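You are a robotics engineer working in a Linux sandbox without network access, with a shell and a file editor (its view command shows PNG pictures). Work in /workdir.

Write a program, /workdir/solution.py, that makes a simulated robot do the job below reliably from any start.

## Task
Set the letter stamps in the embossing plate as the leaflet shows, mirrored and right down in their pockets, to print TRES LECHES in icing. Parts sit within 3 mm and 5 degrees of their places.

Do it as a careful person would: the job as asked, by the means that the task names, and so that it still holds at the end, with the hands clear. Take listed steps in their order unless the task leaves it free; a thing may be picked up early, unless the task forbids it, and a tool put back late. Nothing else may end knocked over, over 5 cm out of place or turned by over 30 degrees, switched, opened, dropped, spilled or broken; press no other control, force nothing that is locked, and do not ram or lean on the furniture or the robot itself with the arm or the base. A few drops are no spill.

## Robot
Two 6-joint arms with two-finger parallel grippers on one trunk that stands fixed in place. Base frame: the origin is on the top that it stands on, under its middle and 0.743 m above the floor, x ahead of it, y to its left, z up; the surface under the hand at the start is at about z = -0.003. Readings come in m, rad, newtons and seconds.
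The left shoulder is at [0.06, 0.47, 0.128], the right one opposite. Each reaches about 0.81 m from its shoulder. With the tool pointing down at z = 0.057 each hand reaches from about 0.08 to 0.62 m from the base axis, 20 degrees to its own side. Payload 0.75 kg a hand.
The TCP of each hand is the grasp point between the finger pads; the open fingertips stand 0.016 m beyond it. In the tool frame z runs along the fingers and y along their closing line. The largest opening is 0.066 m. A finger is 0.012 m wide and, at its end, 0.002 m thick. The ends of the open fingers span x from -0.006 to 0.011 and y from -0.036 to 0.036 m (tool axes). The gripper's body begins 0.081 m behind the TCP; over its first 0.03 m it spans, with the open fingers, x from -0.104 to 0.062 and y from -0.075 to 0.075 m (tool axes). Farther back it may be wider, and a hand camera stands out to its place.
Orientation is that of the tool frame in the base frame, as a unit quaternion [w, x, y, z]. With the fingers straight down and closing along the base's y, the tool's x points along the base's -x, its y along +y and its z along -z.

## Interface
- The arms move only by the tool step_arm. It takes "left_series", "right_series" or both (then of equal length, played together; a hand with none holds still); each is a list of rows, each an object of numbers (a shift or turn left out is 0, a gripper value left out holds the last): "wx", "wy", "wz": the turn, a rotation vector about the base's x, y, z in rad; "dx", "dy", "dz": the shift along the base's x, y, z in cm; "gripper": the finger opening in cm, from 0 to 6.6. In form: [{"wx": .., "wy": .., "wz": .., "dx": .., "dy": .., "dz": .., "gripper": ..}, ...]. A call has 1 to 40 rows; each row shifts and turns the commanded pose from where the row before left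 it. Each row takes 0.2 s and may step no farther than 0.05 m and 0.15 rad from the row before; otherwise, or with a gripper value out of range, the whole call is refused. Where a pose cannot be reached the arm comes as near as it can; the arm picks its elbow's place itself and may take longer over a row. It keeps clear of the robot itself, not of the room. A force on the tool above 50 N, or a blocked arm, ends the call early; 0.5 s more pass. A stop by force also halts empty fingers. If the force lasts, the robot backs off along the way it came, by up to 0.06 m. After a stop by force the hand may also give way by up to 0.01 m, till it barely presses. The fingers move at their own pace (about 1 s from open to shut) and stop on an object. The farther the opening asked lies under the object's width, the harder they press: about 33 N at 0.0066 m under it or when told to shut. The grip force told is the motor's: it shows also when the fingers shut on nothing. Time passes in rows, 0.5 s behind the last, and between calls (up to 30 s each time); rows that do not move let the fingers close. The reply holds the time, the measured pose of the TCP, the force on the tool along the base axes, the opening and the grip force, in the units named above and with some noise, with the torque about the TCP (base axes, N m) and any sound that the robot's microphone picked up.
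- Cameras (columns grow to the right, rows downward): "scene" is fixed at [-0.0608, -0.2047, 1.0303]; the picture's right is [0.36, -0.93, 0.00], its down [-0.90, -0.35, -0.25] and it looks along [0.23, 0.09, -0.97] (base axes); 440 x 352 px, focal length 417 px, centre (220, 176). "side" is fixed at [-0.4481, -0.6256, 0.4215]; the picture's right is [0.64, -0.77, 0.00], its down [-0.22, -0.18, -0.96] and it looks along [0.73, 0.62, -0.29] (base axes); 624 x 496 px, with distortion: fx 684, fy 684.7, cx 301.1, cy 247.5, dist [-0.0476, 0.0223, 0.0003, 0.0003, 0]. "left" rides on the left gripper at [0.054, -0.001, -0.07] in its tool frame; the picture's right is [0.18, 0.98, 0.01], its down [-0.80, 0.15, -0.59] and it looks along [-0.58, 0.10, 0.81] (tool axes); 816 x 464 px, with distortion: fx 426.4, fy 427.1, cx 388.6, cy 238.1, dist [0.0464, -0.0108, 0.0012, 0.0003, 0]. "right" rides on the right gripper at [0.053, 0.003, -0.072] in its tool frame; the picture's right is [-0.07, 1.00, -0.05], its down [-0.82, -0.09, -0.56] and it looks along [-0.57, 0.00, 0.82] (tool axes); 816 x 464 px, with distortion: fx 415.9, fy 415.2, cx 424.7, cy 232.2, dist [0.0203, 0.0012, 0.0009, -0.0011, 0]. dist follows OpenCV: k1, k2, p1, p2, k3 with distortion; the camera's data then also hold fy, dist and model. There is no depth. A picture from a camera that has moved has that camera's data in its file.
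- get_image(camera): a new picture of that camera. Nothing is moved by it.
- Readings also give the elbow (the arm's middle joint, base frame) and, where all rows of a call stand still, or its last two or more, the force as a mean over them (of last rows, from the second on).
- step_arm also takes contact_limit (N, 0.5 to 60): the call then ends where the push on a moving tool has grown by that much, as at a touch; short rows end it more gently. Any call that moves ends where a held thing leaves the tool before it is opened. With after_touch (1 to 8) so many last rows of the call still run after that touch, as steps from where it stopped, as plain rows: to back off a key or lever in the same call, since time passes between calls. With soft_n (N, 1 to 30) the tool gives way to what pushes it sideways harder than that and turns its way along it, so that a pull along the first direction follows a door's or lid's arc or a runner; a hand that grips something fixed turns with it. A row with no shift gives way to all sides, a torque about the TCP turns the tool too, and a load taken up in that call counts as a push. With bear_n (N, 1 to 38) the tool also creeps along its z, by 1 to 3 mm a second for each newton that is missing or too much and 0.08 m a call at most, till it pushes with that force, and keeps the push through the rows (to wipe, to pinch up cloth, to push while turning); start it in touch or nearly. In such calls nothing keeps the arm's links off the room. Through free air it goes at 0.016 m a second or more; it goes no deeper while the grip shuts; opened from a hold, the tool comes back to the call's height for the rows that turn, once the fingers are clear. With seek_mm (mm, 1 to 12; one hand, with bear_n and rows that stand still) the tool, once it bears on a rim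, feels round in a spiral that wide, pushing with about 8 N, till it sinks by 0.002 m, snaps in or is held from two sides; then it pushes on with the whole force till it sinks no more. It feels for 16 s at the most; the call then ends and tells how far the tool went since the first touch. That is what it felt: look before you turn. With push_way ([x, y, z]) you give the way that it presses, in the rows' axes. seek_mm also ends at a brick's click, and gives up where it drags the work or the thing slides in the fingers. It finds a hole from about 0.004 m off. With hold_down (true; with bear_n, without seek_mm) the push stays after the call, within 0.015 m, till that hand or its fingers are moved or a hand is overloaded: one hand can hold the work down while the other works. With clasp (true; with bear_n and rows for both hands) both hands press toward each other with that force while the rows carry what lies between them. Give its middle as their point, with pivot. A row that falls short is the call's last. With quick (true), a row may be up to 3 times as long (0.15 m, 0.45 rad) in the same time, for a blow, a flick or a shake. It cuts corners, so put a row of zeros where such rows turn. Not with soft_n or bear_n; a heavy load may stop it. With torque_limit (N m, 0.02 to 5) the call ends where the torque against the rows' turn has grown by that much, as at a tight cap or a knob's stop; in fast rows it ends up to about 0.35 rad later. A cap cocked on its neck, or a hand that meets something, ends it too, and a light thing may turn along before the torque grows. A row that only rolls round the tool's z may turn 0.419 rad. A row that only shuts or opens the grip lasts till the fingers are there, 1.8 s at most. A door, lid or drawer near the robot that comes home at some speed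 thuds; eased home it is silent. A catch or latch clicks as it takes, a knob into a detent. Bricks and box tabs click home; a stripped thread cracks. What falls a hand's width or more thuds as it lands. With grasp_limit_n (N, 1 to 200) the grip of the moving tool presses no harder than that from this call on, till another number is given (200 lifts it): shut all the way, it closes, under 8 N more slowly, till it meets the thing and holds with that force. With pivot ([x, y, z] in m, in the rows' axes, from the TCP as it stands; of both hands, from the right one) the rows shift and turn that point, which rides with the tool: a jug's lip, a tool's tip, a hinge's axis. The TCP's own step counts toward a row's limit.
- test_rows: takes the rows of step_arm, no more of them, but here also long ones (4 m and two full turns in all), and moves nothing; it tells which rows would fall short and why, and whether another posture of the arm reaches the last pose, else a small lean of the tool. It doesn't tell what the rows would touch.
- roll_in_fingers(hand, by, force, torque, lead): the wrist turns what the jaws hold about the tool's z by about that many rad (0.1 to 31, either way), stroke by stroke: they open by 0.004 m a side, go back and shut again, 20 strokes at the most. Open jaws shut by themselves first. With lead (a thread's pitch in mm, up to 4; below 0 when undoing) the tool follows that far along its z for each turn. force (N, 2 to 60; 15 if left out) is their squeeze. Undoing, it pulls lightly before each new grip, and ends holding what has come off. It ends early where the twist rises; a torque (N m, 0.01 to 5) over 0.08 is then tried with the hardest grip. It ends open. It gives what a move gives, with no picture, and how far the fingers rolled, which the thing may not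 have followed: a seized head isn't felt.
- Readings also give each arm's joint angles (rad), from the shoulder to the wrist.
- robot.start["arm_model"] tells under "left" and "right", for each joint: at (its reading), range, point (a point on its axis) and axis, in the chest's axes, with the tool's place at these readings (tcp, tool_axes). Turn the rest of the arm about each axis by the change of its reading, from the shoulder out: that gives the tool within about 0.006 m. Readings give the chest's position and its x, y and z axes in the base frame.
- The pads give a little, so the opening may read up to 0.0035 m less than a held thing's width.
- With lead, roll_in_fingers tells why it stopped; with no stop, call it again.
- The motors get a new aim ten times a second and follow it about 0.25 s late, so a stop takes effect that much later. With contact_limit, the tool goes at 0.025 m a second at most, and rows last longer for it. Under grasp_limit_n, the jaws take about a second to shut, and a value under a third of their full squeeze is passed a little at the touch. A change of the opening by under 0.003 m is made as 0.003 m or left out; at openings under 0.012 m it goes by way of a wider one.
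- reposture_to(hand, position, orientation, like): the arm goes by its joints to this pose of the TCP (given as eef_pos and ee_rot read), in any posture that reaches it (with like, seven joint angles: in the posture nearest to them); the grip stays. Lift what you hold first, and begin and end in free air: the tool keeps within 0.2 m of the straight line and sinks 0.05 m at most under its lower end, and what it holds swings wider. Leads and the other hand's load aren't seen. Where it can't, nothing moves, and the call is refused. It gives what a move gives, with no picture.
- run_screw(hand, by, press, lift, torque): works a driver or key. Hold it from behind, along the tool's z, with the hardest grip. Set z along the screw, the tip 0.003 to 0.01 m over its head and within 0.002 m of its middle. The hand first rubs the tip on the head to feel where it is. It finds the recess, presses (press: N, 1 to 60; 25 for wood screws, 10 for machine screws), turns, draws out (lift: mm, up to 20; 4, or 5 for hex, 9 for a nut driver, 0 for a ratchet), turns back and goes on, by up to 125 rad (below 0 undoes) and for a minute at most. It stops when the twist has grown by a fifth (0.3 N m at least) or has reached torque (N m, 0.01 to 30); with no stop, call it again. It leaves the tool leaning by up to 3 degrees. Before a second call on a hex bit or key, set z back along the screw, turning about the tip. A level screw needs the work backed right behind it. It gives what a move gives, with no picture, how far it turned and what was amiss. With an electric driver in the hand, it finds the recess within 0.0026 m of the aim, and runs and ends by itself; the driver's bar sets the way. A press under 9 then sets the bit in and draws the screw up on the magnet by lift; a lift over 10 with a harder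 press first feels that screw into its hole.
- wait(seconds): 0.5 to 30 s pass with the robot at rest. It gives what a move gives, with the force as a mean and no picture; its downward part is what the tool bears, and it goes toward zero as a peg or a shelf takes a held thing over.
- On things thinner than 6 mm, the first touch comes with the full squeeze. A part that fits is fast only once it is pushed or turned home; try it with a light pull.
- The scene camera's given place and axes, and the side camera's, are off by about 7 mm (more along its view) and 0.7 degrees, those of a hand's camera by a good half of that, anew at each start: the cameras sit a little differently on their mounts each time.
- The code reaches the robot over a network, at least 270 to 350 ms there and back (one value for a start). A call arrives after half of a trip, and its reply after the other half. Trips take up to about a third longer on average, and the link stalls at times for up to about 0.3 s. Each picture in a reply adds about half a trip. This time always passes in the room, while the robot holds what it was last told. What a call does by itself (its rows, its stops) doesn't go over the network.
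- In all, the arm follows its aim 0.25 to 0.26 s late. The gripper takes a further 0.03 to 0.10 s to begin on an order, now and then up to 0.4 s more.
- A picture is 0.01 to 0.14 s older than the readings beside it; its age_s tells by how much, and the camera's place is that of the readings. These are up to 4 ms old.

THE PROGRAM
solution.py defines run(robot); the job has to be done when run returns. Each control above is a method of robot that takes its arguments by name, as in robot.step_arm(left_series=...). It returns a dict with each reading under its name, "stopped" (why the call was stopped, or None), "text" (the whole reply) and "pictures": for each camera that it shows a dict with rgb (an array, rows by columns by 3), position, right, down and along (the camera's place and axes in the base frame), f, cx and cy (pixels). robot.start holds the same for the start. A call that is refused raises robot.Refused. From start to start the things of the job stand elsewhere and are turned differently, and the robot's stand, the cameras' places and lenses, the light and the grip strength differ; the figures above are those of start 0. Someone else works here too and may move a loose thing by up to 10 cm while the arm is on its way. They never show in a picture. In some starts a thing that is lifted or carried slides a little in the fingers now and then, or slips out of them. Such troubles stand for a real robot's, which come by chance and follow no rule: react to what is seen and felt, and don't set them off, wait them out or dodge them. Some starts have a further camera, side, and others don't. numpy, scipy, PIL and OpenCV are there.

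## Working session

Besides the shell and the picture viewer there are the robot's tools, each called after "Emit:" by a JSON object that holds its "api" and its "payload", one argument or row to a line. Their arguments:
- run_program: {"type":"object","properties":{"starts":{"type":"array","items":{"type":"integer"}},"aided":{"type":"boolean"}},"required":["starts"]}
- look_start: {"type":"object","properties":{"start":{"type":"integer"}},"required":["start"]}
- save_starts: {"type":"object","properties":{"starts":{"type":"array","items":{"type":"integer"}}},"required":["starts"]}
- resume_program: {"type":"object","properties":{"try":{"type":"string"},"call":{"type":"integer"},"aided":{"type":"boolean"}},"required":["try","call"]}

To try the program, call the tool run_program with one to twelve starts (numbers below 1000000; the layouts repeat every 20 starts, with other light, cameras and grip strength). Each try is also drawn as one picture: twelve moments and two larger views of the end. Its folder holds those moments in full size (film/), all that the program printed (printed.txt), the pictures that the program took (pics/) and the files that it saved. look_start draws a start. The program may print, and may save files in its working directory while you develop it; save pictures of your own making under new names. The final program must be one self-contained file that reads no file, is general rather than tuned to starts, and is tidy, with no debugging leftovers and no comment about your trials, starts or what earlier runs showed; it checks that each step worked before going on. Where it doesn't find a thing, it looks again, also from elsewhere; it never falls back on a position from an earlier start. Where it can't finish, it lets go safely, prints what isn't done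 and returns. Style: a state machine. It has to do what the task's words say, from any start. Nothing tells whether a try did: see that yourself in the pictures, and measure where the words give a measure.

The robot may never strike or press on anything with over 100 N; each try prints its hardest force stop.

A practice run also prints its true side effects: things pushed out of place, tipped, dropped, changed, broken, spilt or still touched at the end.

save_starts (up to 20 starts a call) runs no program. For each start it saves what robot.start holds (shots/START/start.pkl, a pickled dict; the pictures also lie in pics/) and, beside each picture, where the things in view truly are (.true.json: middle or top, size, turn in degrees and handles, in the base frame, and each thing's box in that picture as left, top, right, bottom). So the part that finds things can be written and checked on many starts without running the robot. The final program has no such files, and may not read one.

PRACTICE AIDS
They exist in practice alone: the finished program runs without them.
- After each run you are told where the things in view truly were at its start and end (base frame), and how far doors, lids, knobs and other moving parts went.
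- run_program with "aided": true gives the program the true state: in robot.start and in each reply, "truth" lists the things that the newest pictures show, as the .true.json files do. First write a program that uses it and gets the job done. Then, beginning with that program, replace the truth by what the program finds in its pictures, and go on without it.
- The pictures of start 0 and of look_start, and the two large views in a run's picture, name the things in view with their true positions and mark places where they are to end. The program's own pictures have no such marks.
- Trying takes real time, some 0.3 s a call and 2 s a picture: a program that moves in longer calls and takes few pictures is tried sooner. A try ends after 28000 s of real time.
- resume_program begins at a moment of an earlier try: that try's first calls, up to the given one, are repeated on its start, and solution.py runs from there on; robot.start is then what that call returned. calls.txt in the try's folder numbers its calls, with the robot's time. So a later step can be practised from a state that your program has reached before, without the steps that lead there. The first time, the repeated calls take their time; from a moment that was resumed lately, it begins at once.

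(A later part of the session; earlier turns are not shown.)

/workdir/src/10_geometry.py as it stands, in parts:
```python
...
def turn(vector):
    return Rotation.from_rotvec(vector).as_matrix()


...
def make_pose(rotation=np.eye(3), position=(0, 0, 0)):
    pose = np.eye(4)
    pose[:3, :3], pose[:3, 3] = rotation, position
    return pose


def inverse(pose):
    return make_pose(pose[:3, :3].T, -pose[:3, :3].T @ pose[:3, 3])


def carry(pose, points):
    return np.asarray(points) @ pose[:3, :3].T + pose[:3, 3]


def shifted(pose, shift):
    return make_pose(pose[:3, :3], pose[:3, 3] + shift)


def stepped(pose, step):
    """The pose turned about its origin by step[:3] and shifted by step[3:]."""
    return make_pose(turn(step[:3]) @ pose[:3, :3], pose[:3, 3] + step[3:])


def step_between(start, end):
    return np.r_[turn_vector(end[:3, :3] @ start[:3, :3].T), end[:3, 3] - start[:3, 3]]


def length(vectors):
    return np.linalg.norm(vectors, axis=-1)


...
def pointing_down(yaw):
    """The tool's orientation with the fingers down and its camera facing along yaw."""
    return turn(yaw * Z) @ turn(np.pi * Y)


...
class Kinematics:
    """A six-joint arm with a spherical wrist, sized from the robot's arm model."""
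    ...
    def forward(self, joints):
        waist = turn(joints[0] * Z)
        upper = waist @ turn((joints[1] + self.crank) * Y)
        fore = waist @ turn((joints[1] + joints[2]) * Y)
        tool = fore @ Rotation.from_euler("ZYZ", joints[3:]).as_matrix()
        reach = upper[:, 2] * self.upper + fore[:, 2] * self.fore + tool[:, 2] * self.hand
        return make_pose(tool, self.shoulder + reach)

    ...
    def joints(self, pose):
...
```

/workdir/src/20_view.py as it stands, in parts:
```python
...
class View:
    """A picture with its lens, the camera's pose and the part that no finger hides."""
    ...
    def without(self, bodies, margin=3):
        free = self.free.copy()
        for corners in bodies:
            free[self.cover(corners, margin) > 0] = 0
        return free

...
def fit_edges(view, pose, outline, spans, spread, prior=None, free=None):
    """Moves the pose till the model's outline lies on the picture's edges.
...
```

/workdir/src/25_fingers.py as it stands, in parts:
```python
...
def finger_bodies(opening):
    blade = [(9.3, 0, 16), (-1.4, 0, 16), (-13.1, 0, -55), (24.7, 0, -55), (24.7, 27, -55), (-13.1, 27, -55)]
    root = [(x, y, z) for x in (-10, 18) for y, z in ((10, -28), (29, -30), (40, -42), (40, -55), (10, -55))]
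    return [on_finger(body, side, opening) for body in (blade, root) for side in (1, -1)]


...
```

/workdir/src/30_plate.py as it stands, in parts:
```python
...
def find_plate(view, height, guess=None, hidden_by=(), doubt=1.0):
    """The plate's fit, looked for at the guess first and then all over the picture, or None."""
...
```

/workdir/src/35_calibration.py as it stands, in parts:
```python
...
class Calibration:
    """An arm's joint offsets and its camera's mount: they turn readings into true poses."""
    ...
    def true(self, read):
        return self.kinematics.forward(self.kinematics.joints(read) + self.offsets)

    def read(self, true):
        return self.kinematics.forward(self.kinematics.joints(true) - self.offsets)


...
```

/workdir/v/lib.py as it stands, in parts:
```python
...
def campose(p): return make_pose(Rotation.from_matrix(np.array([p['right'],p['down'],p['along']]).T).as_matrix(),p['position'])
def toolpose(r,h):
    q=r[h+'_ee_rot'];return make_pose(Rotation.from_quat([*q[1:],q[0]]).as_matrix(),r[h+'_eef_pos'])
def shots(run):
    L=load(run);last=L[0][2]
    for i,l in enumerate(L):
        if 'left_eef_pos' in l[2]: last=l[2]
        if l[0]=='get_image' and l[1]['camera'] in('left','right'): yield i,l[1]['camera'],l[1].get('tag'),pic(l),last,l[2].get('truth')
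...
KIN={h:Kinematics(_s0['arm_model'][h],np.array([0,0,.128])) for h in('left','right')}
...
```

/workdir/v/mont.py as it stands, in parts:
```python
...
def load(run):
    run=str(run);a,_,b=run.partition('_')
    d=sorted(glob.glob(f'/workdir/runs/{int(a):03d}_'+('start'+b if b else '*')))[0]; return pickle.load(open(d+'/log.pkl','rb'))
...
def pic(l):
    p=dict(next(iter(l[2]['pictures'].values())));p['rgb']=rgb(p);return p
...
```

View /workdir/v/m.png

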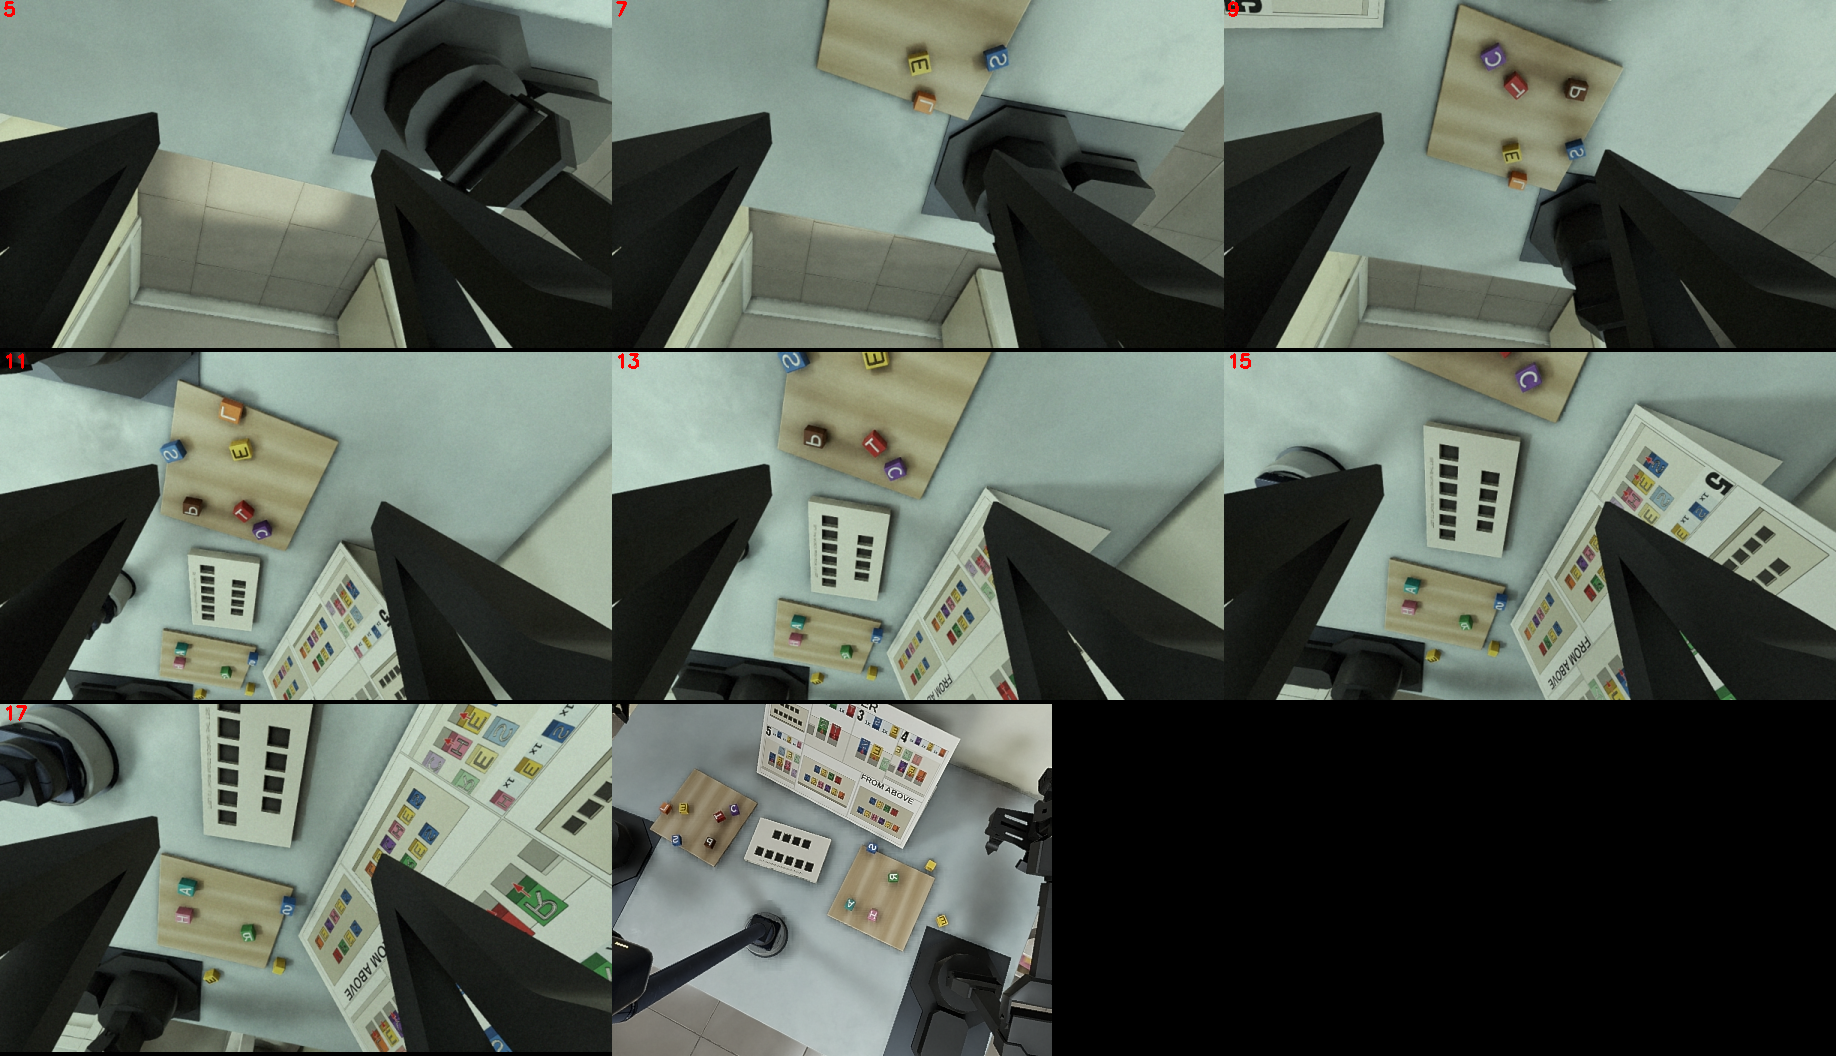

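```bash
cd /workdir && cat > v/a.py <<'E'
exec(open('/workdir/v/lib.py').read())
print(KIN['left'].limits,KIN['right'].limits)
P=np.array([[pickle.load(open(f'shots/{i}/start.pkl','rb'))[h+'_eef_pos'] for h in('left','right')] for i in range(40)])
print(P.min(0),P.max(0))
for st in [0,4,13]:
  L=load(f'5_{st}');prev=None
  for l in L:
    if l[0]=='step_arm' and l[1].get('tag') in('sweep','desc') and l[1]['cmd'][0]=='left':
        h,p,R=l[1]['cmd'];qc=KIN[h].joints(make_pose(R,p));q=KIN[h].joints(toolpose(l[2],h))
        if st==0: print(l[1]['tag'],((qc-q)*1000).round(1),None if prev is None else ((q-prev)*1000).round(1),l[2][h+'_contact_force'])
        prev=q
print(L[-1][2]['text'])
E
python3 v/a.py
```

```text
[[-3.05433  3.05433]
 [-1.81514  1.22173]
 [ 0.03491  3.10669]
 [-3.05433  3.05433]
 [-1.8326   2.19911]
 [-3.05433  3.05433]] [[-3.05433  3.05433]
 [-1.81514  1.22173]
 [ 0.03491  3.10669]
 [-3.05433  3.05433]
 [-1.8326   2.19911]
 [-3.05433  3.05433]]
[[ 0.2712 -0.0022  0.2026]
 [ 0.2734 -0.4685  0.2056]] [[ 0.4157  0.4705  0.326 ]
 [ 0.4063 -0.038   0.3316]]
sweep [-13.6  13.6   6.1  22.3 -42.  -28.7] None [-3.8, 4.8, -0.6]
sweep [-15.4   9.6   7.7  30.3 -34.  -30. ] [ 31.8  34.  -31.6  22.   22.   31.3] [-3.3, 6.7, -2.6]
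sweep [-10.2  10.6   6.3  28.1 -33.1 -19.4] [ 24.8  29.  -28.6  32.2  29.2  19.4] [-4.0, 5.8, -2.6]
sweep [ -7.6  10.8   5.7  26.6 -30.2 -13.9] [ 27.4  29.8 -29.4  31.5  27.1  24.5] [-4.1, 6.5, -2.1]
sweep [-10.   -2.7  18.7  14.5 -39.1 -18.4] [-57.6 -46.6  47.  -47.9 -51.1 -55.5] [4.5, -7.4, 0.1]
sweep [-18.8  -2.7  15.7  22.5 -35.4 -30. ] [-21.2 -30.   33.1 -38.  -33.7 -18.4] [4.3, -8.8, 0.3]
sweep [-11.6  12.2  -9.8  24.3 -18.5 -12. ] [  -7.2  451.1 -597.7   -1.8  140.3  -18. ] [-4.0, 8.9, -1.9]
sweep [ -6.4   4.6   2.9  26.5 -28.7  -4.4] [ 24.8  37.6 -42.7  27.8  40.2  22.4] [-5.6, 9.6, -2.2]
sweep [ -9.4   8.3  -3.7  25.9 -19.4  -9.8] [ 33.   26.2 -23.4  30.6  20.8  35.4] [-5.6, 9.6, -2.4]
sweep [ -6.2   4.    4.4  23.3 -27.5 -11. ] [ 26.8  34.3 -38.1  32.6  38.1  31.2] [-5.4, 10.2, -2.5]
sweep [ -8.3 -24.8  25.   23.3 -39.3 -19.7] [-57.9 -31.2  39.5 -60.  -48.3 -51.4] [6.3, -12.8, 0.3]
sweep [ -9.6 -19.6  19.6  20.5 -36.6 -19.8] [-28.7 -35.2  35.3 -27.2 -32.7 -29.8] [5.7, -11.8, 0.8]
sweep [ -9.3  -0.7   3.7  19.8 -24.   -5.6] [  -0.3  385.7 -672.6    0.6  271.3  -14.2] [-7.5, 14.9, -4.0]
sweep [ -9.5   0.6   3.9  23.8 -20.   -3.1] [ 30.2  28.7 -30.2  26.   26.1  27.5] [-5.1, 9.7, -0.9]
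sweep [ -9.6  -3.5   9.1  25.8 -26.8  -4.1] [ 30.1  34.1 -35.3  28.   36.8  31. ] [-9.6, 17.2, -3.9]
sweep [ -9.8 -11.8  27.1  27.6 -39.8  -5.2] [ 30.2  38.4 -48.   28.3  43.   31.1] [-10.7, 16.0, -3.3]
sweep [ -5.  -39.7  32.4  15.2 -40.4  -8.7] [-64.8 -32.2  54.8 -47.6 -59.4 -56.5] [11.0, -21.7, 1.5]
sweep [ -9.2 -29.8  16.4  22.7 -27.9  -8.7] [-25.8 -39.8  46.  -37.5 -42.5 -30.1] [4.0, -10.1, -1.6]
desc [ -8.1   5.3   9.9  28.1 -30.2 -10.7] [  24.5 -219.1  427.6   24.4 -211.8   33.5] [-1.8, 2.5, 2.8]
desc [ -7.3   3.6  16.2  26.9 -31.   -9.7] [-0.9  4.2 -0.4  1.2 -7.7 -1. ] [1.8, -2.1, 3.8]
desc [ -7.1   5.7  13.4  26.4 -28.4  -9.7] [ -0.2   0.5   8.7   0.6 -11.1  -0. ] [0.0, -1.4, 3.7]
desc [ -7.5   7.5  11.6  26.4 -28.5 -10.3] [ 0.4  0.8  7.5 -0.  -8.3  0.6] [0.2, -1.4, 4.1]
desc [ -7.3   7.3  10.3  26.5 -26.9 -10.2] [-0.2  1.1  3.2 -0.  -4.4 -0.1] [0.7, -0.7, 3.9]
desc [ -7.9   3.5  14.4  27.7 -31.  -11.1] [ 0.6  4.7 -2.3 -1.2  1.4  0.9] [-1.6, 1.1, 2.8]
desc [ -7.5   5.8  10.1  27.1 -27.1 -10.7] [-0.4 -1.4  6.2  0.6 -6.7 -0.4] [0.6, -3.2, 4.2]
desc [ -7.6   6.7  10.4  27.1 -28.3 -10.8] [ 0.1  0.1  1.5 -0.  -1.6  0.1] [-1.5, 1.9, 3.7]
desc [ -7.2   5.   15.   26.5 -29.3 -10.4] [-0.4  2.6 -2.8  0.6 -1.7 -0.5] [-0.4, -1.4, 3.7]
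desc [ -7.3   6.3  13.2  26.5 -28.7 -10.5] [ 0.1 -0.3  3.7 -0.  -3.3  0.2] [0.0, -2.0, 3.6]
desc [ -7.    5.5  12.   26.6 -26.9 -10.4] [-0.3  1.7  2.9 -0.  -4.6 -0.1] [1.3, -2.3, 3.7]
desc [ -6.9   6.2  14.3  26.6 -29.8 -10.3] [-0.1  0.3 -0.6  0.   0.2 -0.1] [0.3, -1.7, 3.9]
time: 244.2
left_eef_pos: [0.285, 0.4204, 0.3074]
left_ee_rot: [-0.002, 0.001, 1.0, -0.008]
left_contact_force: [6.8, -0.8, 3.8]
left_torque: [0.03, -0.28, 0.0]
left_width: 0.066
left_gripper_force: 0.1
left_joint angles: [0.204, -0.391, 0.0, 1.695, 0.016, 1.838, 0.206]
left_elbow: [0.002, 0.4819, 0.428]
right_eef_pos: [0.2813, -0.4184, 0.3021]
right_ee_rot: [0.002, -0.003, 1.0, 0.004]
right_contact_force: [5.2, 1.0, 4.4]
right_torque: [0.1, -0.31, 0.01]
right_width: 0.066
right_gripper_force: 0.0
right_joint angles: [0.222, -0.408, 0.0, 1.726, 0.009, 1.817, 0.216]
right_elbow: [-0.003, -0.484, 0.4269]
right joints allow a turn about the tool's z of: [2.793, -3.142]
chest position: [0.0001, -0.0, 0.128]
chest axes: [[1.0, 0.0, 0.0], [0.0, 1.0, 0.0], [0.0, 0.0, 1.0]]
```

```bash
cd /workdir && cat > v/a.py <<'E'
exec(open('/workdir/v/lib.py').read())
for st in [4]:
  L=load(f'5_{st}');prev=None
  for l in L:
    if l[0]=='step_arm' and l[1].get('tag') in('sweep','rep','desc') and l[1]['cmd'][0]=='left':
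        h,p,R=l[1]['cmd'];qc=KIN[h].joints(make_pose(R,p));q=np.array(l[2][h+'_joint angles'])[[0,1,3,4,5,6]]*[-1,1,1,-1,1,-1]
        T=toolpose(l[2],h);A=turn(-q[0]*Z)
        print(l[1]['tag'],((qc-q)*1000).round(0),None if prev is None else ((q-prev)*1000).round(),(A@(T[:3,3]-p)*1000).round(1),(step_between(KIN[h].forward(q),T)*1000).round(1))
        prev=q
E
python3 v/a.py
```

```text
sweep [ -8.  -8.  12.  14. -27.  -9.] None [-1.6 -0.4  0.5] [ 0.7  0.7  0.1 -0.2 -0.  -0.3]
sweep [ -7.  11.  -5.  19. -20. -12.] [ 29.  11. -13.  25.  23.  33.] [-5.  -1.1  1.9] [-1.9  0.5  3.3  0.4 -0.2  0.1]
sweep [ -7.  14.  -7.  23. -14. -12.] [ 30.  27. -28.  26.  24.  30.] [-5.1 -1.9  2. ] [ 1.  -1.4  2.2  0.1  0.4 -0.2]
sweep [ -7.  14. -10.  20. -12. -12.] [ 30.  30. -27.  33.  28.  30.] [-5.6 -1.5  1.8] [ 0.1  0.8  1.9 -0.   0.1  0.3]
sweep [-14.  -8.  10.  14. -27. -23.] [-53. -38.  40. -54. -45. -49.] [-2.1  1.8 -0.1] [-0.8  0.8  0.8  0.3 -0.1 -0.3]
sweep [-11.  -3.   5.  12. -20. -22.] [-33. -35.  35. -28. -37. -31.] [-2.1  1.1  0.4] [ 0.4  0.6  2.3  0.1 -0.2  0. ]
sweep [ -8.  12. -21.  14.  -4.  -9.] [  -3.  450. -597.   -2.  141.  -13.] [-6.4  0.9 -0.8] [-1.2 -0.7 -1.1  0.1 -0.  -0.1]
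sweep [ -4.   9. -14.  19.  -6.  -5.] [ 26.  33. -37.  25.  32.  26.] [-4.9 -1.7 -0. ] [-0.8 -1.3  1.9  0.2  0.  -0.2]
sweep [ -5.   7.  -9.  21. -12.  -7.] [ 31.  33. -35.  28.  36.  32.] [-4.9 -1.4  0.3] [ 0.8 -1.2  1.5  0.3  0.3 -0. ]
sweep [ -7.   9. -13.  22.  -9.  -5.] [ 32.  28. -26.  29.  27.  28.] [-5.  -1.1  0.1] [-1.3 -1.6  2.7  0.1 -0.3  0. ]
sweep [ -6. -24.  10.  14. -25. -18.] [-61. -28.  37. -52. -44. -47.] [-2.4 -0.4 -7.4] [-0.9 -0.1  0.1 -0.2 -0.4  0.3]
sweep [ -6. -23.   7.  14. -20.  -9.] [-30. -31.  33. -30. -35. -39.] [-2.1  0.2 -7.7] [-2.1 -2.3 -0.4  0.3 -0.2  0.4]
sweep [ -9.   5. -20.  17.  -1.  -8.] [   3.  377. -662.   -3.  265.   -1.] [-4.1  1.9 -2.8] [-0.3  0.8  1.9  0.2  0.3  0.3]
sweep [ -6.  -3.  -3.  16. -13.  -0.] [ 27.  38. -47.  31.  42.  22.] [-3.2  0.1 -2.2] [-0.6 -0.   0.2 -0.   0.   0.2]
sweep [ -7.  -3.  -3.  21. -13.  -2.] [ 31.  30. -30.  25.  30.  32.] [-3.3 -0.2 -2.4] [ 0.  -0.   1.9  0.1  0.1  0. ]
sweep [ -5.   1.  -7.  18. -11.  -0.] [ 28.  26. -26.  33.  28.  28.] [-3.6 -0.7 -1.8] [-0.8  1.4  3.   0.   0.2 -0.4]
sweep [ -4. -37.  13.  10. -22. -11.] [-61. -22.  40. -52. -49. -49.] [ -2.4   0.  -15.8] [-0.3 -0.1  1.7 -0.  -0.3  0.5]
sweep [ -4. -37.  15.  10. -22.  -6.] [-30. -30.  28. -30. -30. -35.] [ -1.9   0.6 -16. ] [ 1.   2.   2.3  0.4  0.1 -0.3]
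rep [ -2.   7. -16.  17.  -4.  -4.] [  23. -230.  451.   23. -218.   33.] [-4.9 -2.1 -1.1] [-1.3  0.4  2.9  0.1  0.2  0.1]
rep [ -4.   5. -10.  23. -10. -12.] [  3.   1.  -2. -11.   7.   2.] [-4.4 -1.5 -0.9] [-0.2  0.7  2.5  0.8  0.2 -0.4]
rep [ -2.   4. -10.  15.  -8.  -6.] [ 4.  7. -4. 14.  0. -6.] [-4.2 -2.3 -1.3] [-0.8  0.3 -1.8 -0.4 -0.1 -0.1]
rep [ -3.   3.  -8.  21. -14.  -2.] [  3.  -5.  -7. -10.  -5.  -3.] [-4.6 -2.4 -0.7] [-1.  -0.7  1.5  0.2  0.  -0.1]
rep [ -3.   6. -12.  17. -10.  -8.] [-8. -2.  6. 10.  2.  9.] [-4.6 -1.6 -0.4] [-2.3 -0.4  0.8  0.1 -0.2 -0.1]
rep [ -6.   4.  -7.  21. -11. -11.] [ 8.  6. -4. -2.  0.  3.] [-4.  -1.2 -0.4] [ 2.6 -0.3  1.  -0.1  0.2 -0.4]
rep [ -5.   6. -16.  18.  -5.  -9.] [-1.  1. 11.  0. -6. -9.] [-4.8 -0.8 -1.1] [-0.  -0.1  1.4  0.2 -0.   0.4]
rep [ -5.   5. -11.  21.  -8.  -5.] [-2. -5. -7. -7.  6. -1.] [-3.9 -1.7 -0.5] [-1.5 -2.   1.  -0.  -0.5  0. ]
desc [ -5.   8.  -5.  21. -10.  -6.] [ 0.  0.  0.  0. -6.  1.] [-3.1 -1.4  2.4] [-0.4 -0.7 -0.9  0.  -0.  -0. ]
desc [ -5.   8.  -0.  21. -12.  -6.] [ 0.  2.  1.  0. -7.  0.] [-2.1 -1.5  4.1] [ 1.7 -0.3 -1.  -0.   0.  -0. ]
desc [ -5.   8.  -3.  21. -10.  -6.] [  0.   3.   9.   0. -10.   0.] [-2.6 -1.4  3.1] [-0.1 -1.1 -1.2  0.1  0.   0.1]
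desc [ -5.   7.   0.  21. -11.  -6.] [ 0.  4.  2.  0. -7.  0.] [-1.8 -1.3  3.8] [-2.  -0.6 -1.4  0.2  0.   0.4]
desc [ -5.   7.  -1.  21. -10.  -6.] [ 0.  0.  3.  0. -4.  0.] [-2.1 -1.3  3.8] [-1.1 -0.2 -1.4  0.1  0.2  0.2]
desc [ -5.   6.   1.  21. -12.  -6.] [ 0.  2.  0.  0. -1.  0.] [-2.  -1.2  3.5] [ 0.8 -0.6 -1.5  0.1  0.3 -0.1]
desc [ -5.   6.   3.  21. -11.  -6.] [ 0.  1.  0.  0. -4.  0.] [-1.5 -1.3  3.3] [ 3.4  0.8 -1.6 -0.1  0.5 -0.8]
desc [ -5.   7.  -1.  21. -10.  -6.] [ 0.  0.  6.  0. -3.  0.] [-1.9 -1.1  3.1] [ 0.8 -0.6 -1.7  0.4 -0.  -0.2]
desc [ -5.   8.   0.  21. -13.  -6.] [0. 0. 0. 0. 0. 0.] [-1.9 -1.1  4.1] [ 0.8 -0.6 -1.7  0.4 -0.  -0.2]
desc [ -5.   9.  -3.  21. -10.  -6.] [ 0.  0.  5.  0. -6.  0.] [-2.2 -1.2  3.6] [ 1.6 -0.1 -1.8  0.2 -0.  -0.3]
desc [ -5.   8.  -1.  21. -12.  -6.] [ 0.  2.  0.  0. -1.  0.] [-2.2 -1.3  3.9] [ 0.7 -0.5 -1.8  0.1  0.1  0. ]
desc [ -5.   7.   1.  21. -12.  -6.] [ 0.  2.  0.  0. -2.  0.] [-1.6 -1.3  3.6] [ 0.7 -0.5 -1.9  0.3 -0.2 -0.3]
```

```bash
cd /workdir && cat > v/a.py <<'E'
exec(open('/workdir/v/lib.py').read())
V=pickle.load(open('/workdir/v/views.pkl','rb'))
for st in [4,0]:
  Q=[];Q2=[];Q3=[]
  for i,h,t,p,r,tr in shots(f'5_{st}'):
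    if h!='left': continue
    off,M,N,P=V[st,h]
    Q.append(KIN[h].joints(campose(p)@inverse(N)));Q2.append(np.array(r[h+'_joint angles'])[[0,1,3,4,5,6]]*[-1,1,1,-1,1,-1]);Q3.append(KIN[h].joints(toolpose(r,h)))
  Q,Q2,Q3=map(np.array,(Q,Q2,Q3))
  print('cam-joint',((Q-Q2).std(0)*1000).round(2),'pose-joint',((Q3-Q2).std(0)*1000).round(2),'cam-pose',((Q-Q3).std(0)*1000).round(2))
  A=np.array([l[2]['left_joint angles'] for l in load(f'5_{st}') if l[0]=='step_arm'])
  A=np.unique(A,axis=0)
  for j in [0,1,3,4,5,6]:
    S=np.arange(.0011,.008,.0000005);c=np.abs(np.exp(2j*np.pi*np.unique(A[:,j])[None]/S[:,None]).mean(1));print(j,S[c.argmax()],c.max().round(2))
L=load('5_4')
for l in L[100:108]:
  if l[0]=='step_arm': print(l[2]['left_eef_pos'],l[2]['left_ee_rot'],l[2]['left_joint angles'],l[2]['chest position'],l[2]['chest axes'])
E
python3 v/a.py
```

```text
cam-joint [1.49 1.93 2.7  1.5  2.05 2.57] pose-joint [0.85 0.78 1.01 0.94 1.3  1.17] cam-pose [1.77 1.96 2.96 1.38 2.52 3.05]
0 0.002341000000000165 0.51
1 0.002342000000000165 0.57
3 0.002341000000000165 0.49
4 0.002343500000000165 0.62
5 0.002342000000000165 0.61
6 0.0023415000000001646 0.49
cam-joint [0.7  2.49 2.82 1.24 1.43 1.4 ] pose-joint [0.94 0.67 1.07 1.01 1.24 1.16] cam-pose [0.87 2.22 2.61 1.22 1.61 1.71]
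0 0.0023415000000001646 0.51
1 0.0023415000000001646 0.56
3 0.002342000000000165 0.45
4 0.0023415000000001646 0.56
5 0.002342000000000165 0.53
6 0.0023415000000001646 0.61
[0.2824, 0.4186, 0.3026] [-0.001, 0.003, 1.0, -0.005] [0.218, -0.401, 0.0, 1.719, 0.01, 1.824, 0.211] [-0.0001, 0.0002, 0.128] [[1.0, 0.0, 0.0], [0.0, 1.0, 0.0], [0.0, 0.0, 1.0]]
[0.2824, 0.4186, 0.3026] [-0.001, 0.003, 1.0, -0.005] [0.218, -0.401, 0.0, 1.719, 0.01, 1.824, 0.211] [-0.0001, 0.0002, 0.128] [[1.0, 0.0, 0.0], [0.0, 1.0, 0.0], [0.0, 0.0, 1.0]]
[0.2824, 0.4186, 0.3026] [-0.001, 0.003, 1.0, -0.005] [0.218, -0.401, 0.0, 1.719, 0.01, 1.824, 0.211] [-0.0001, 0.0002, 0.128] [[1.0, 0.0, 0.0], [0.0, 1.0, 0.0], [0.0, 0.0, 1.0]]
[0.2824, 0.4186, 0.3026] [-0.001, 0.003, 1.0, -0.005] [0.218, -0.401, 0.0, 1.719, 0.01, 1.824, 0.211] [-0.0001, 0.0002, 0.128] [[1.0, 0.0, 0.0], [0.0, 1.0, 0.0], [0.0, 0.0, 1.0]]
```

```bash
cd /workdir && cat > v/a.py <<'E'
exec(open('/workdir/v/lib.py').read())
V=pickle.load(open('/workdir/v/views.pkl','rb'))
for st in [4,0,1]:
 for H in('left','right'):
  D=[];C=[];J=[]
  for i,h,t,p,r,tr in shots(f'5_{st}'):
    if h!=H: continue
    off,M,N,P=V[st,h];T=toolpose(r,h)
    D.append(step_between(N,inverse(T)@campose(p)));C.append(campose(p));J.append(np.array(r[h+'_joint angles'])[[0,1,3,4,5,6]]*([-1,1,1,-1,1,-1] if h=='left' else 1))
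  D=np.array(D)*1000;print(st,H,'mount mean',D.mean(0).round(2),'std',D.std(0).round(2))
  N2=stepped(N,D.mean(0)/1000)
  Q=np.array([KIN[H].joints(c@inverse(N2)) for c in C]);print('  cam-joints',((Q-J).std(0)*1000).round(2),'lattice',np.abs(np.exp(2j*np.pi*Q/.0023415).mean(0)).round(2))
print(D.round(1))
print({k:v for k,v in p.items() if k!='rgb'})
E
python3 v/a.py
```

```text
4 left mount mean [-0.    0.   -0.    0.02 -0.07  0.03] std [1.83 1.19 1.44 0.48 0.4  0.52]
  cam-joints [1.51 1.91 2.7  1.49 2.05 2.56] lattice [0.13 0.28 0.19 0.16 0.2  0.29]
4 right mount mean [ 0.   -0.   -0.   -0.02 -0.03  0.09] std [1.57 1.66 1.72 0.44 0.34 0.6 ]
  cam-joints [0.79 1.94 3.29 1.03 2.31 2.02] lattice [0.18 0.04 0.15 0.23 0.29 0.06]
0 left mount mean [ 0.   -0.   -0.    0.12 -0.04  0.17] std [1.9  1.4  1.56 0.5  0.24 0.5 ]
  cam-joints [0.58 2.42 2.88 1.24 1.47 1.31] lattice [0.2  0.38 0.31 0.27 0.29 0.06]
0 right mount mean [-0.    0.    0.    0.12  0.06  0.14] std [1.45 1.43 1.56 0.54 0.33 0.51]
  cam-joints [1.1  2.2  3.11 0.99 2.29 1.37] lattice [0.07 0.34 0.22 0.34 0.15 0.14]
1 left mount mean [ 0.    0.    0.   -0.02  0.03  0.07] std [1.76 2.46 2.34 0.44 0.28 0.46]
  cam-joints [0.95 2.32 3.12 1.47 2.79 2.72] lattice [0.22 0.07 0.19 0.39 0.13 0.09]
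1 right mount mean [ 0.    0.    0.   -0.   -0.02  0.04] std [1.85 2.12 1.35 0.46 0.29 0.45]
  cam-joints [1.01 2.1  3.79 1.07 2.6  1.7 ] lattice [0.28 0.45 0.27 0.16 0.05 0.09]
[[ 3.6 -0.5 -0.6  0.1 -0.2 -0.2]
 [ 1.5  0.9  0.6 -0.1  0.1 -0.5]
 [ 2.3 -0.8 -0.3  0.6  0.4 -0.6]
 [-2.6 -1.1  0.3 -0.2  0.1 -0.2]
 [ 0.5 -2.2 -0.2 -0.4 -0.4 -0.6]
 [-0.6 -1.2  2.3 -0.9 -0.5 -0.4]
 [-1.6 -2.4  0.5 -0.5 -0.3 -0.8]
 [-0.9 -1.7 -1.4  0.4  0.3  0.5]
 [ 5.1  6.   1.4  0.1 -0.1  0.7]
 [ 1.8  1.1  0.8  0.1  0.4 -0.2]
 [-2.  -0.4  0.4  0.1  0.2 -0.2]
 [-0.2 -1.9 -0.8 -0.4 -0.2  0.1]
 [-0.   2.   1.4  0.5 -0.1  0.4]
 [-1.5 -1.1 -2.1 -0.  -0.5  0.5]
 [-0.3  3.   3.   1.1  0.3  0.3]
 [-1.   1.7  0.  -0.5  0.2  0.4]
 [-1.3  3.5  0.6  0.8  0.1  0.1]
 [-1.2 -0.9 -1.7  0.  -0.1  0.3]
 [-0.2 -2.1 -0.5 -0.   0.5 -0.1]
 [-1.8 -1.1  0.4 -0.5  0.2  0.7]
 [-0.4  1.1 -2.8  0.2 -0.3 -0.1]
 [ 0.7 -1.9 -1.2 -0.5 -0.2  0.7]]
{'position': array([ 0.2851, -0.2893,  0.1538]), 'right': array([-0.9893,  0.1404,  0.0413]), 'down': array([0.1379, 0.7999, 0.5841]), 'along': array([ 0.0489,  0.5834, -0.8107]), 'f': 398.1, 'cx': 427.0, 'cy': 243.0, 'fy': 397.4, 'dist': array([ 0.0704, -0.0231,  0.0008,  0.    ,  0.    ]), 'model': 'radial', 'age_s': 0.118}
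```

```bash
cd /workdir && cat > src/50_arm.py <<'E'
# ----------------------------------------------------------------- the arms

ROW_SHIFT, ROW_TURN, ROWS_PER_CALL = 45 * MM, 0.14, 40


def camera_pose(picture):
    axes = np.array([picture["right"], picture["down"], picture["along"]]).T
    return make_pose(Rotation.from_matrix(axes).as_matrix(), picture["position"])


def row_between(start, end):
    step = step_between(start, end) * [1, 1, 1, 100, 100, 100]
    return dict(zip(("wx", "wy", "wz", "dx", "dy", "dz"), step.tolist()))


class Arm:
    """One arm with its gripper and camera. The poses that it takes and gives are true ones."""

    def __init__(self, robot, name):
        self.robot, self.name, self.readings = robot, name, robot.start
        self.side = 1 if name == "left" else -1
        self.kinematics = Kinematics(robot.start["arm_model"][name], np.array(robot.start["chest position"]))
        self.command = self.joints
        self.lead = np.zeros(6)
        self.told_mount = inverse(self.read_pose) @ camera_pose(self.picture())
        self.calibration = Calibration(self.kinematics, self.told_mount)

    def reading(self, key):
        return self.readings[f"{self.name}_{key}"]

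    @property
    def read_pose(self):
        return make_pose(Rotation.from_quat(np.roll(self.reading("ee_rot"), -1)).as_matrix(), self.reading("eef_pos"))

    @property
    def joints(self):
        return self.kinematics.joints(self.read_pose)

    @property
    def pose(self):
        return self.calibration.true(self.read_pose)

    @property
    def opening(self):
        return self.reading("width")

    def joints_for(self, pose):
        return self.kinematics.joints(pose) - self.calibration.offsets

    def picture(self):
        return self.robot.get_image(camera=self.name)["pictures"][self.name]

    def rows_to(self, goal, pace):
        """Rows that take the command to the goal by the joints, at an evenly changing height."""
        start, self.command = self.command, goal
        for count in range(1, 1000):
            poses = np.array([self.kinematics.forward(joints) for joints in np.linspace(start, goal, count + 1)])
            poses[:, 2, 3] = np.linspace(poses[0, 2, 3], poses[-1, 2, 3], count + 1)
            steps = np.array([step_between(a, b) for a, b in zip(poses, poses[1:])])
            if length(steps[:, :3]).max() <= ROW_TURN and length(steps[:, 3:]).max() <= pace:
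                return [row_between(a, b) for a, b in zip(poses, poses[1:])]

    def play(self, rows, **options):
        for first in range(0, len(rows), ROWS_PER_CALL):
            series = {f"{self.name}_series": rows[first:first + ROWS_PER_CALL]}
            self.readings = self.robot.step_arm(**series, **options)

    def drive(self, goals, pace=ROW_SHIFT, rest=0, **options):
        self.play([row for goal in goals for row in self.rows_to(goal, pace)] + [{}] * rest, **options)

    def move(self, *poses, **options):
        self.drive([self.joints_for(pose) + self.lead for pose in poses], **options)


E
cat > exp/rec.py <<'E'
import pickle, time
LOG=[]
class Rec:
    def __init__(s,robot):
        s.r=robot; s.start=robot.start; s.Refused=robot.Refused
        LOG.append(('start',{},s.pack(robot.start)))
    def pack(s,r):
        r=dict(r)
        if 'pictures' in r: r['pictures']={k:dict(p,rgb=cv2.imencode('.png',np.asarray(p['rgb']))[1].tobytes()) for k,p in r['pictures'].items()}
        return r
    def __getattr__(s,n):
        def f(**k):
            r=getattr(s.r,n)(**k); LOG.append((n,k,s.pack(r)))
            return r
        return f
    def save(s): pickle.dump(LOG,open("log.pkl","wb"))
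def tag(**k): LOG[-1][1].update(k)
E
cat > exp/e3.py <<'E'
def run(robot):
    r=Rec(robot)
    try:
        A={h:Arm(r,h) for h in('left','right')}
        for a in A.values(): a.move(make_pose(pointing_down(0),[.28,.42*a.side,.3]))
        a=A['left']
        P=make_pose(pointing_down(-90*DEG),[.28,.03,.075]);q=a.joints_for(P)
        def T(t): tag(tag=t,cmd=a.command.copy())
        def W(t):
            a.readings=r.wait(seconds=.5);T(t)
        a.move(shifted(P,.1*Z),P);T('move');W('w');W('w');a.picture();T('p');W('w');a.readings=r.wait(seconds=5);T('w5');a.picture();T('p')
        way=np.array([1,1,1,1,-1,1]);RUN=np.array([.008,.055,.05,.015,.02,.015])
        for k in range(5):
            a.drive([q-way*RUN]*2+[q-way*RUN*f for f in(.7,.45,.25,.12,.05,0)],rest=2);T('rep');W('w');a.picture();T('p')
        for j,d in[(0,.0006),(4,-.0015),(1,.0008)]:
            for k in range(8): a.drive([a.command+np.eye(6)[j]*d],rest=1);T(f'j{j}+')
            a.picture();T('p')
            if j!=1:
              for k in range(14): a.drive([a.command-np.eye(6)[j]*d],rest=1);T(f'j{j}-')
        for k in range(5):
            a.move(shifted(P,.05*Z));a.move(shifted(P,.012*Z),pace=.005,rest=2);T('d12')
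            a.move(shifted(P,.006*Z),pace=.002,rest=2);T('d6');a.picture();T('p');a.move(P,pace=.002,rest=2);T('d0');a.picture();T('p')
    finally: r.save()
E
cat src/*.py exp/rec.py exp/e3.py > solution.py
```

```text
(no output)
```

Emit:
{"api": "run_program", "payload": {
  "starts": [4],
  "aided": true
}}

```text
start 4: the program ran to its end; ended at 160 s after 111 calls; force stops 0; side effects: none; picture: runs/006_start4/film.png
truly, at the start (base frame, m): embossing plate middle [0.325, 0.013, 0.008], turned -86.0 degrees; letter t stamp middle [0.327, 0.312, 0.017], turned -87.0 degrees; letter r stamp middle [0.124, 0.224, 0.009], turned -45.0 degrees; letter e stamp middle [0.226, 0.301, 0.017], turned 136.0 degrees; letter s stamp middle [0.341, 0.177, 0.017], turned 121.0 degrees; letter l stamp middle [0.273, -0.245, 0.017], turned -127.0 degrees; letter e stamp middle [0.479, -0.305, 0.008], turned 70.0 degrees; letter c stamp middle [0.238, -0.297, 0.017], turned -47.0 degrees; letter h stamp middle [0.24, 0.263, 0.017], turned -40.0 degrees; letter e stamp middle [0.399, -0.161, 0.017], turned -115.0 degrees; letter s stamp middle [0.316, -0.249, 0.017], turned 142.0 degrees; letter a stamp middle [0.259, -0.196, 0.017], turned 93.0 degrees; embosser leaflet middle [0.541, 0.008, 0.127], turned -91.0 degrees; letter board middle [0.318, -0.255, 0.003], turned -87.0 degrees; letter p stamp middle [0.196, 0.166, 0.017], turned -75.0 degrees; stamp board middle [0.245, 0.234, 0.003], turned -83.0 degrees
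truly, at the end (base frame, m): embossing plate middle [0.325, 0.013, 0.008], turned -86.0 degrees; letter t stamp middle [0.327, 0.312, 0.017], turned -87.0 degrees; letter r stamp middle [0.124, 0.224, 0.009], turned -45.0 degrees; letter e stamp middle [0.226, 0.301, 0.017], turned 136.0 degrees; letter s stamp middle [0.341, 0.177, 0.017], turned 121.0 degrees; letter l stamp middle [0.273, -0.245, 0.017], turned -127.0 degrees; letter e stamp middle [0.479, -0.305, 0.008], turned 70.0 degrees; letter c stamp middle [0.238, -0.297, 0.017], turned -47.0 degrees; letter h stamp middle [0.24, 0.263, 0.017], turned -40.0 degrees; letter e stamp middle [0.399, -0.161, 0.017], turned -115.0 degrees; letter s stamp middle [0.316, -0.249, 0.017], turned 142.0 degrees; letter p stamp middle [0.196, 0.166, 0.017], turned -75.0 degrees; stamp board middle [0.245, 0.234, 0.003], turned -83.0 degrees; letter a stamp middle [0.259, -0.196, 0.017], turned 93.0 degrees; embosser leaflet middle [0.541, 0.008, 0.127], turned -91.0 degrees; letter board middle [0.318, -0.255, 0.003], turned -87.0 degrees
```

```bash
cd /workdir && cat > v/a.py <<'E'
exec(open('/workdir/v/lib.py').read())
L=load('6_4');K=KIN['left'];N=inverse(toolpose(L[0][2],'left'))@campose(pic(L[1]))
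P=make_pose(pointing_down(-90*DEG),[.28,.03,.075]);A=turn(-K.joints(P)[0]*Z);ref=None;pl=None
for l in L:
    t=l[1].get('tag')
    if not t: continue
    ex=''
    if t=='p':
        p=pic(l);T=campose(p)@inverse(N);v=View(p,campose(p));v.free=v.without([carry(T,b) for b in finger_bodies(.066)],12)
        f=find_plate(v,.016,pl,doubt=3)
        if pl is None: pl=f.pose
        f=fit_edges(v,f.pose,plate_outline,(2,2),np.ones(6))
        if ref is None: ref=f.pose
        Tv=ref@inverse(f.pose)@T;ex='vis '+str((A@(Tv[:3,3]-P[:3,3])*1000).round(2))
    else: T=toolpose(l[2],'left')
    if t[0]=='j': print(t,*(A@(T[:3,3]-P[:3,3])*1000).round(1),end=' | ');continue
    print(t,(A@(T[:3,3]-P[:3,3])*1000).round(1),((l[1]['cmd']-K.joints(T))*1000).round(0),ex)
E
python3 v/a.py
```

```text
move [-2.1 -0.3  4.7] [ -6.   7.   4.  16. -19.  -8.] 
w [-2.3 -0.5  3.7] [ -5.   8.  -1.  15. -13.  -7.] 
w [-2.3 -0.5  3.7] [ -5.   8.  -1.  15. -13.  -7.] 
p [-2.2 -0.2  3.6] [ -5.   9.  -2.  14. -11.  -7.] vis [-2.23 -0.2   3.58]
w [-2.3 -0.5  3.7] [ -5.   8.  -1.  15. -13.  -7.] 
w5 [-2.3 -0.5  3.7] [ -5.   8.  -1.  15. -13.  -7.] 
p [-2.2 -0.2  3.6] [ -5.   9.  -2.  14. -11.  -7.] vis [-2.24 -0.21  3.56]
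rep [-3.  -1.2  2. ] [ -5.   7.  -5.  18. -11. -10.] 
w [-3.  -1.2  2. ] [ -5.   7.  -5.  18. -11. -10.] 
p [-3.1 -0.9  2.1] [-4.  8. -7. 16. -9. -8.] vis [-2.87 -0.85  2.1 ]
rep [-2.  -1.7  3.4] [ -4.   6.   1.  20. -14.  -9.] 
w [-2.  -1.7  3.4] [ -4.   6.   1.  20. -14.  -9.] 
p [-1.7 -1.5  3.3] [ -4.   7.  -0.  17. -11.  -7.] vis [-1.72 -1.47  3.32]
rep [-1.5 -2.1  4.4] [ -4.   7.   3.  21. -14. -10.] 
w [-1.5 -2.1  4.4] [ -4.   7.   3.  21. -14. -10.] 
p [-1.4 -1.8  4.3] [ -3.   8.   2.  18. -12.  -8.] vis [-1.31 -1.73  4.38]
rep [-1.1 -1.9  4.1] [ -4.   5.   5.  19. -15.  -6.] 
w [-1.1 -1.9  4.1] [ -4.   5.   5.  19. -15.  -6.] 
p [-0.9 -1.7  4. ] [ -3.   5.   5.  16. -14.  -5.] vis [-1.01 -1.53  4.12]
rep [-0.9 -1.9  4.4] [ -4.   7.   4.  20. -12.  -7.] 
w [-0.9 -1.9  4.4] [ -4.   7.   4.  20. -12.  -7.] 
p [-1.  -1.7  4.2] [ -4.   7.   3.  19. -11.  -8.] vis [-0.88 -1.58  4.38]
j0+ -1.3 -1.9 3.6 | j0+ -1.3 -1.9 3.6 | j0+ -1.3 -1.9 3.5 | j0+ -1.3 -0.6 2.9 | j0+ -1.3 -0.6 2.9 | j0+ -1.3 -0.6 2.9 | j0+ -1.4 0.6 2.8 | j0+ -1.4 0.6 2.8 | p [-1.3  0.7  2.6] [ -4.   4.   2.  19. -11. -13.] vis [-1.17  0.78  2.74]
j0- -1.4 0.6 2.8 | j0- -1.4 0.6 2.8 | j0- -1.4 0.6 2.8 | j0- -1.4 0.6 2.8 | j0- -1.3 0.5 2.8 | j0- -1.4 0.6 2.8 | j0- -1.4 0.6 2.8 | j0- -1.6 0.4 2.1 | j0- -1.7 0.4 2.0 | j0- -1.7 0.2 2.0 | j0- -1.7 0.2 2.0 | j0- -1.7 0.2 2.0 | j0- -2.1 -1.1 2.1 | j0- -2.1 -1.1 2.1 | j4+ -2.1 -1.1 2.1 | j4+ -2.1 -1.1 2.1 | j4+ -2.1 -1.1 2.1 | j4+ -0.8 -1.2 1.7 | j4+ -0.8 -1.2 1.7 | j4+ -0.8 -1.2 1.7 | j4+ -0.8 -1.2 1.7 | j4+ -0.8 -1.2 1.4 | p [-0.7 -0.9  1.7] [ -9.   3.   0.  19. -18. -10.] vis [-0.54 -0.64  1.53]
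j4- -0.8 -1.2 1.4 | j4- -0.7 -1.1 1.3 | j4- -0.7 -1.1 1.3 | j4- -0.6 -1.5 1.3 | j4- -2.1 -1.4 0.1 | j4- -2.5 -1.0 0.0 | j4- -2.5 -1.0 0.0 | j4- -2.5 -1.0 0.0 | j4- -2.5 -1.0 0.0 | j4- -2.5 -1.2 0.0 | j4- -3.9 -1.4 -0.1 | j4- -3.9 -1.4 -0.1 | j4- -4.0 -1.5 -0.1 | j4- -4.0 -1.5 -0.1 | j1+ -4.0 -1.5 -0.1 | j1+ -5.6 -1.6 -0.2 | j1+ -5.6 -1.6 -0.2 | j1+ -5.6 -1.6 -0.2 | j1+ -5.6 -1.6 -0.2 | j1+ -5.7 -1.5 -0.5 | j1+ -5.7 -1.5 -0.6 | j1+ -5.7 -1.5 -0.6 | p [-5.6 -1.3 -0.8] [ -8.   9.  -7.  17. -11.  -7.] vis [-5.34 -1.35 -0.64]
d12 [-2.1 -0.9 12.3] [ -5.  -1.   3.  17. -15.  -9.] 
d6 [-2.5 -0.9  8.7] [ -5.   4.   3.  17. -18.  -9.] 
p [-2.3 -0.9  8.4] [ -4.   4.   1.  15. -15.  -8.] vis [-2.39 -0.83  8.54]
d0 [-1.2 -1.   3.9] [ -4.   3.   8.  16. -19.  -8.] 
p [-1.3 -0.9  3.9] [ -4.   5.   5.  15. -16.  -8.] vis [-1.09 -0.59  3.81]
d12 [-2.  -1.1 11.6] [ -4.  -4.   5.  16. -17.  -8.] 
d6 [-1.8 -0.9  8.2] [ -5.   2.   4.  16. -16.  -9.] 
p [-2.1 -0.9  7.9] [ -4.   3.   1.  14. -13.  -7.] vis [-1.84 -0.76  8.15]
d0 [-2.1 -1.2  2.7] [ -4.   5.   0.  16. -13.  -8.] 
p [-1.9 -0.8  2.5] [ -4.   4.   1.  15. -13.  -9.] vis [-1.8  -0.61  2.59]
d12 [-1.6 -1.  15. ] [ -4.   3.   4.  16. -16.  -9.] 
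d6 [-1.1 -0.8  9.9] [ -5.   2.   9.  16. -19.  -8.] 
p [-1.  -0.9  9.8] [ -4.   3.   8.  14. -17.  -8.] vis [-1.2  -0.75  9.91]
d0 [-1.5 -0.8  3.6] [ -5.   4.   5.  18. -16. -10.] 
p [-1.4 -0.8  3.7] [ -4.   5.   3.  14. -14.  -8.] vis [-1.34 -0.6   3.63]
d12 [-1.3 -1.  14.6] [ -4.   1.   8.  16. -18. -11.] 
d6 [-1.7 -1.1  9.5] [ -4.   4.   5.  16. -17.  -8.] 
p [-1.8 -0.9  9.3] [ -4.   6.   1.  15. -13.  -8.] vis [-1.8  -0.81  9.32]
d0 [-1.2 -0.8  4. ] [ -4.   3.   8.  16. -19.  -8.] 
p [-1.  -0.7  3.6] [ -4.   4.   6.  15. -15.  -9.] vis [-1.13 -0.57  3.71]
d12 [-1.8 -1.1 12.9] [ -4.  -1.   4.  17. -15. -11.] 
d6 [-1.7 -1.   9.1] [ -4.   4.   4.  16. -15.  -8.] 
p [-1.7 -0.9  8.7] [ -4.   5.   1.  15. -12.  -8.] vis [-1.79 -0.81  8.8 ]
d0 [-1.2 -1.   3.2] [ -4.   2.   7.  16. -17.  -8.] 
p [-1.2 -1.   2.9] [ -4.   4.   4.  14. -13.  -8.] vis [-1.12 -0.57  3.24]
```

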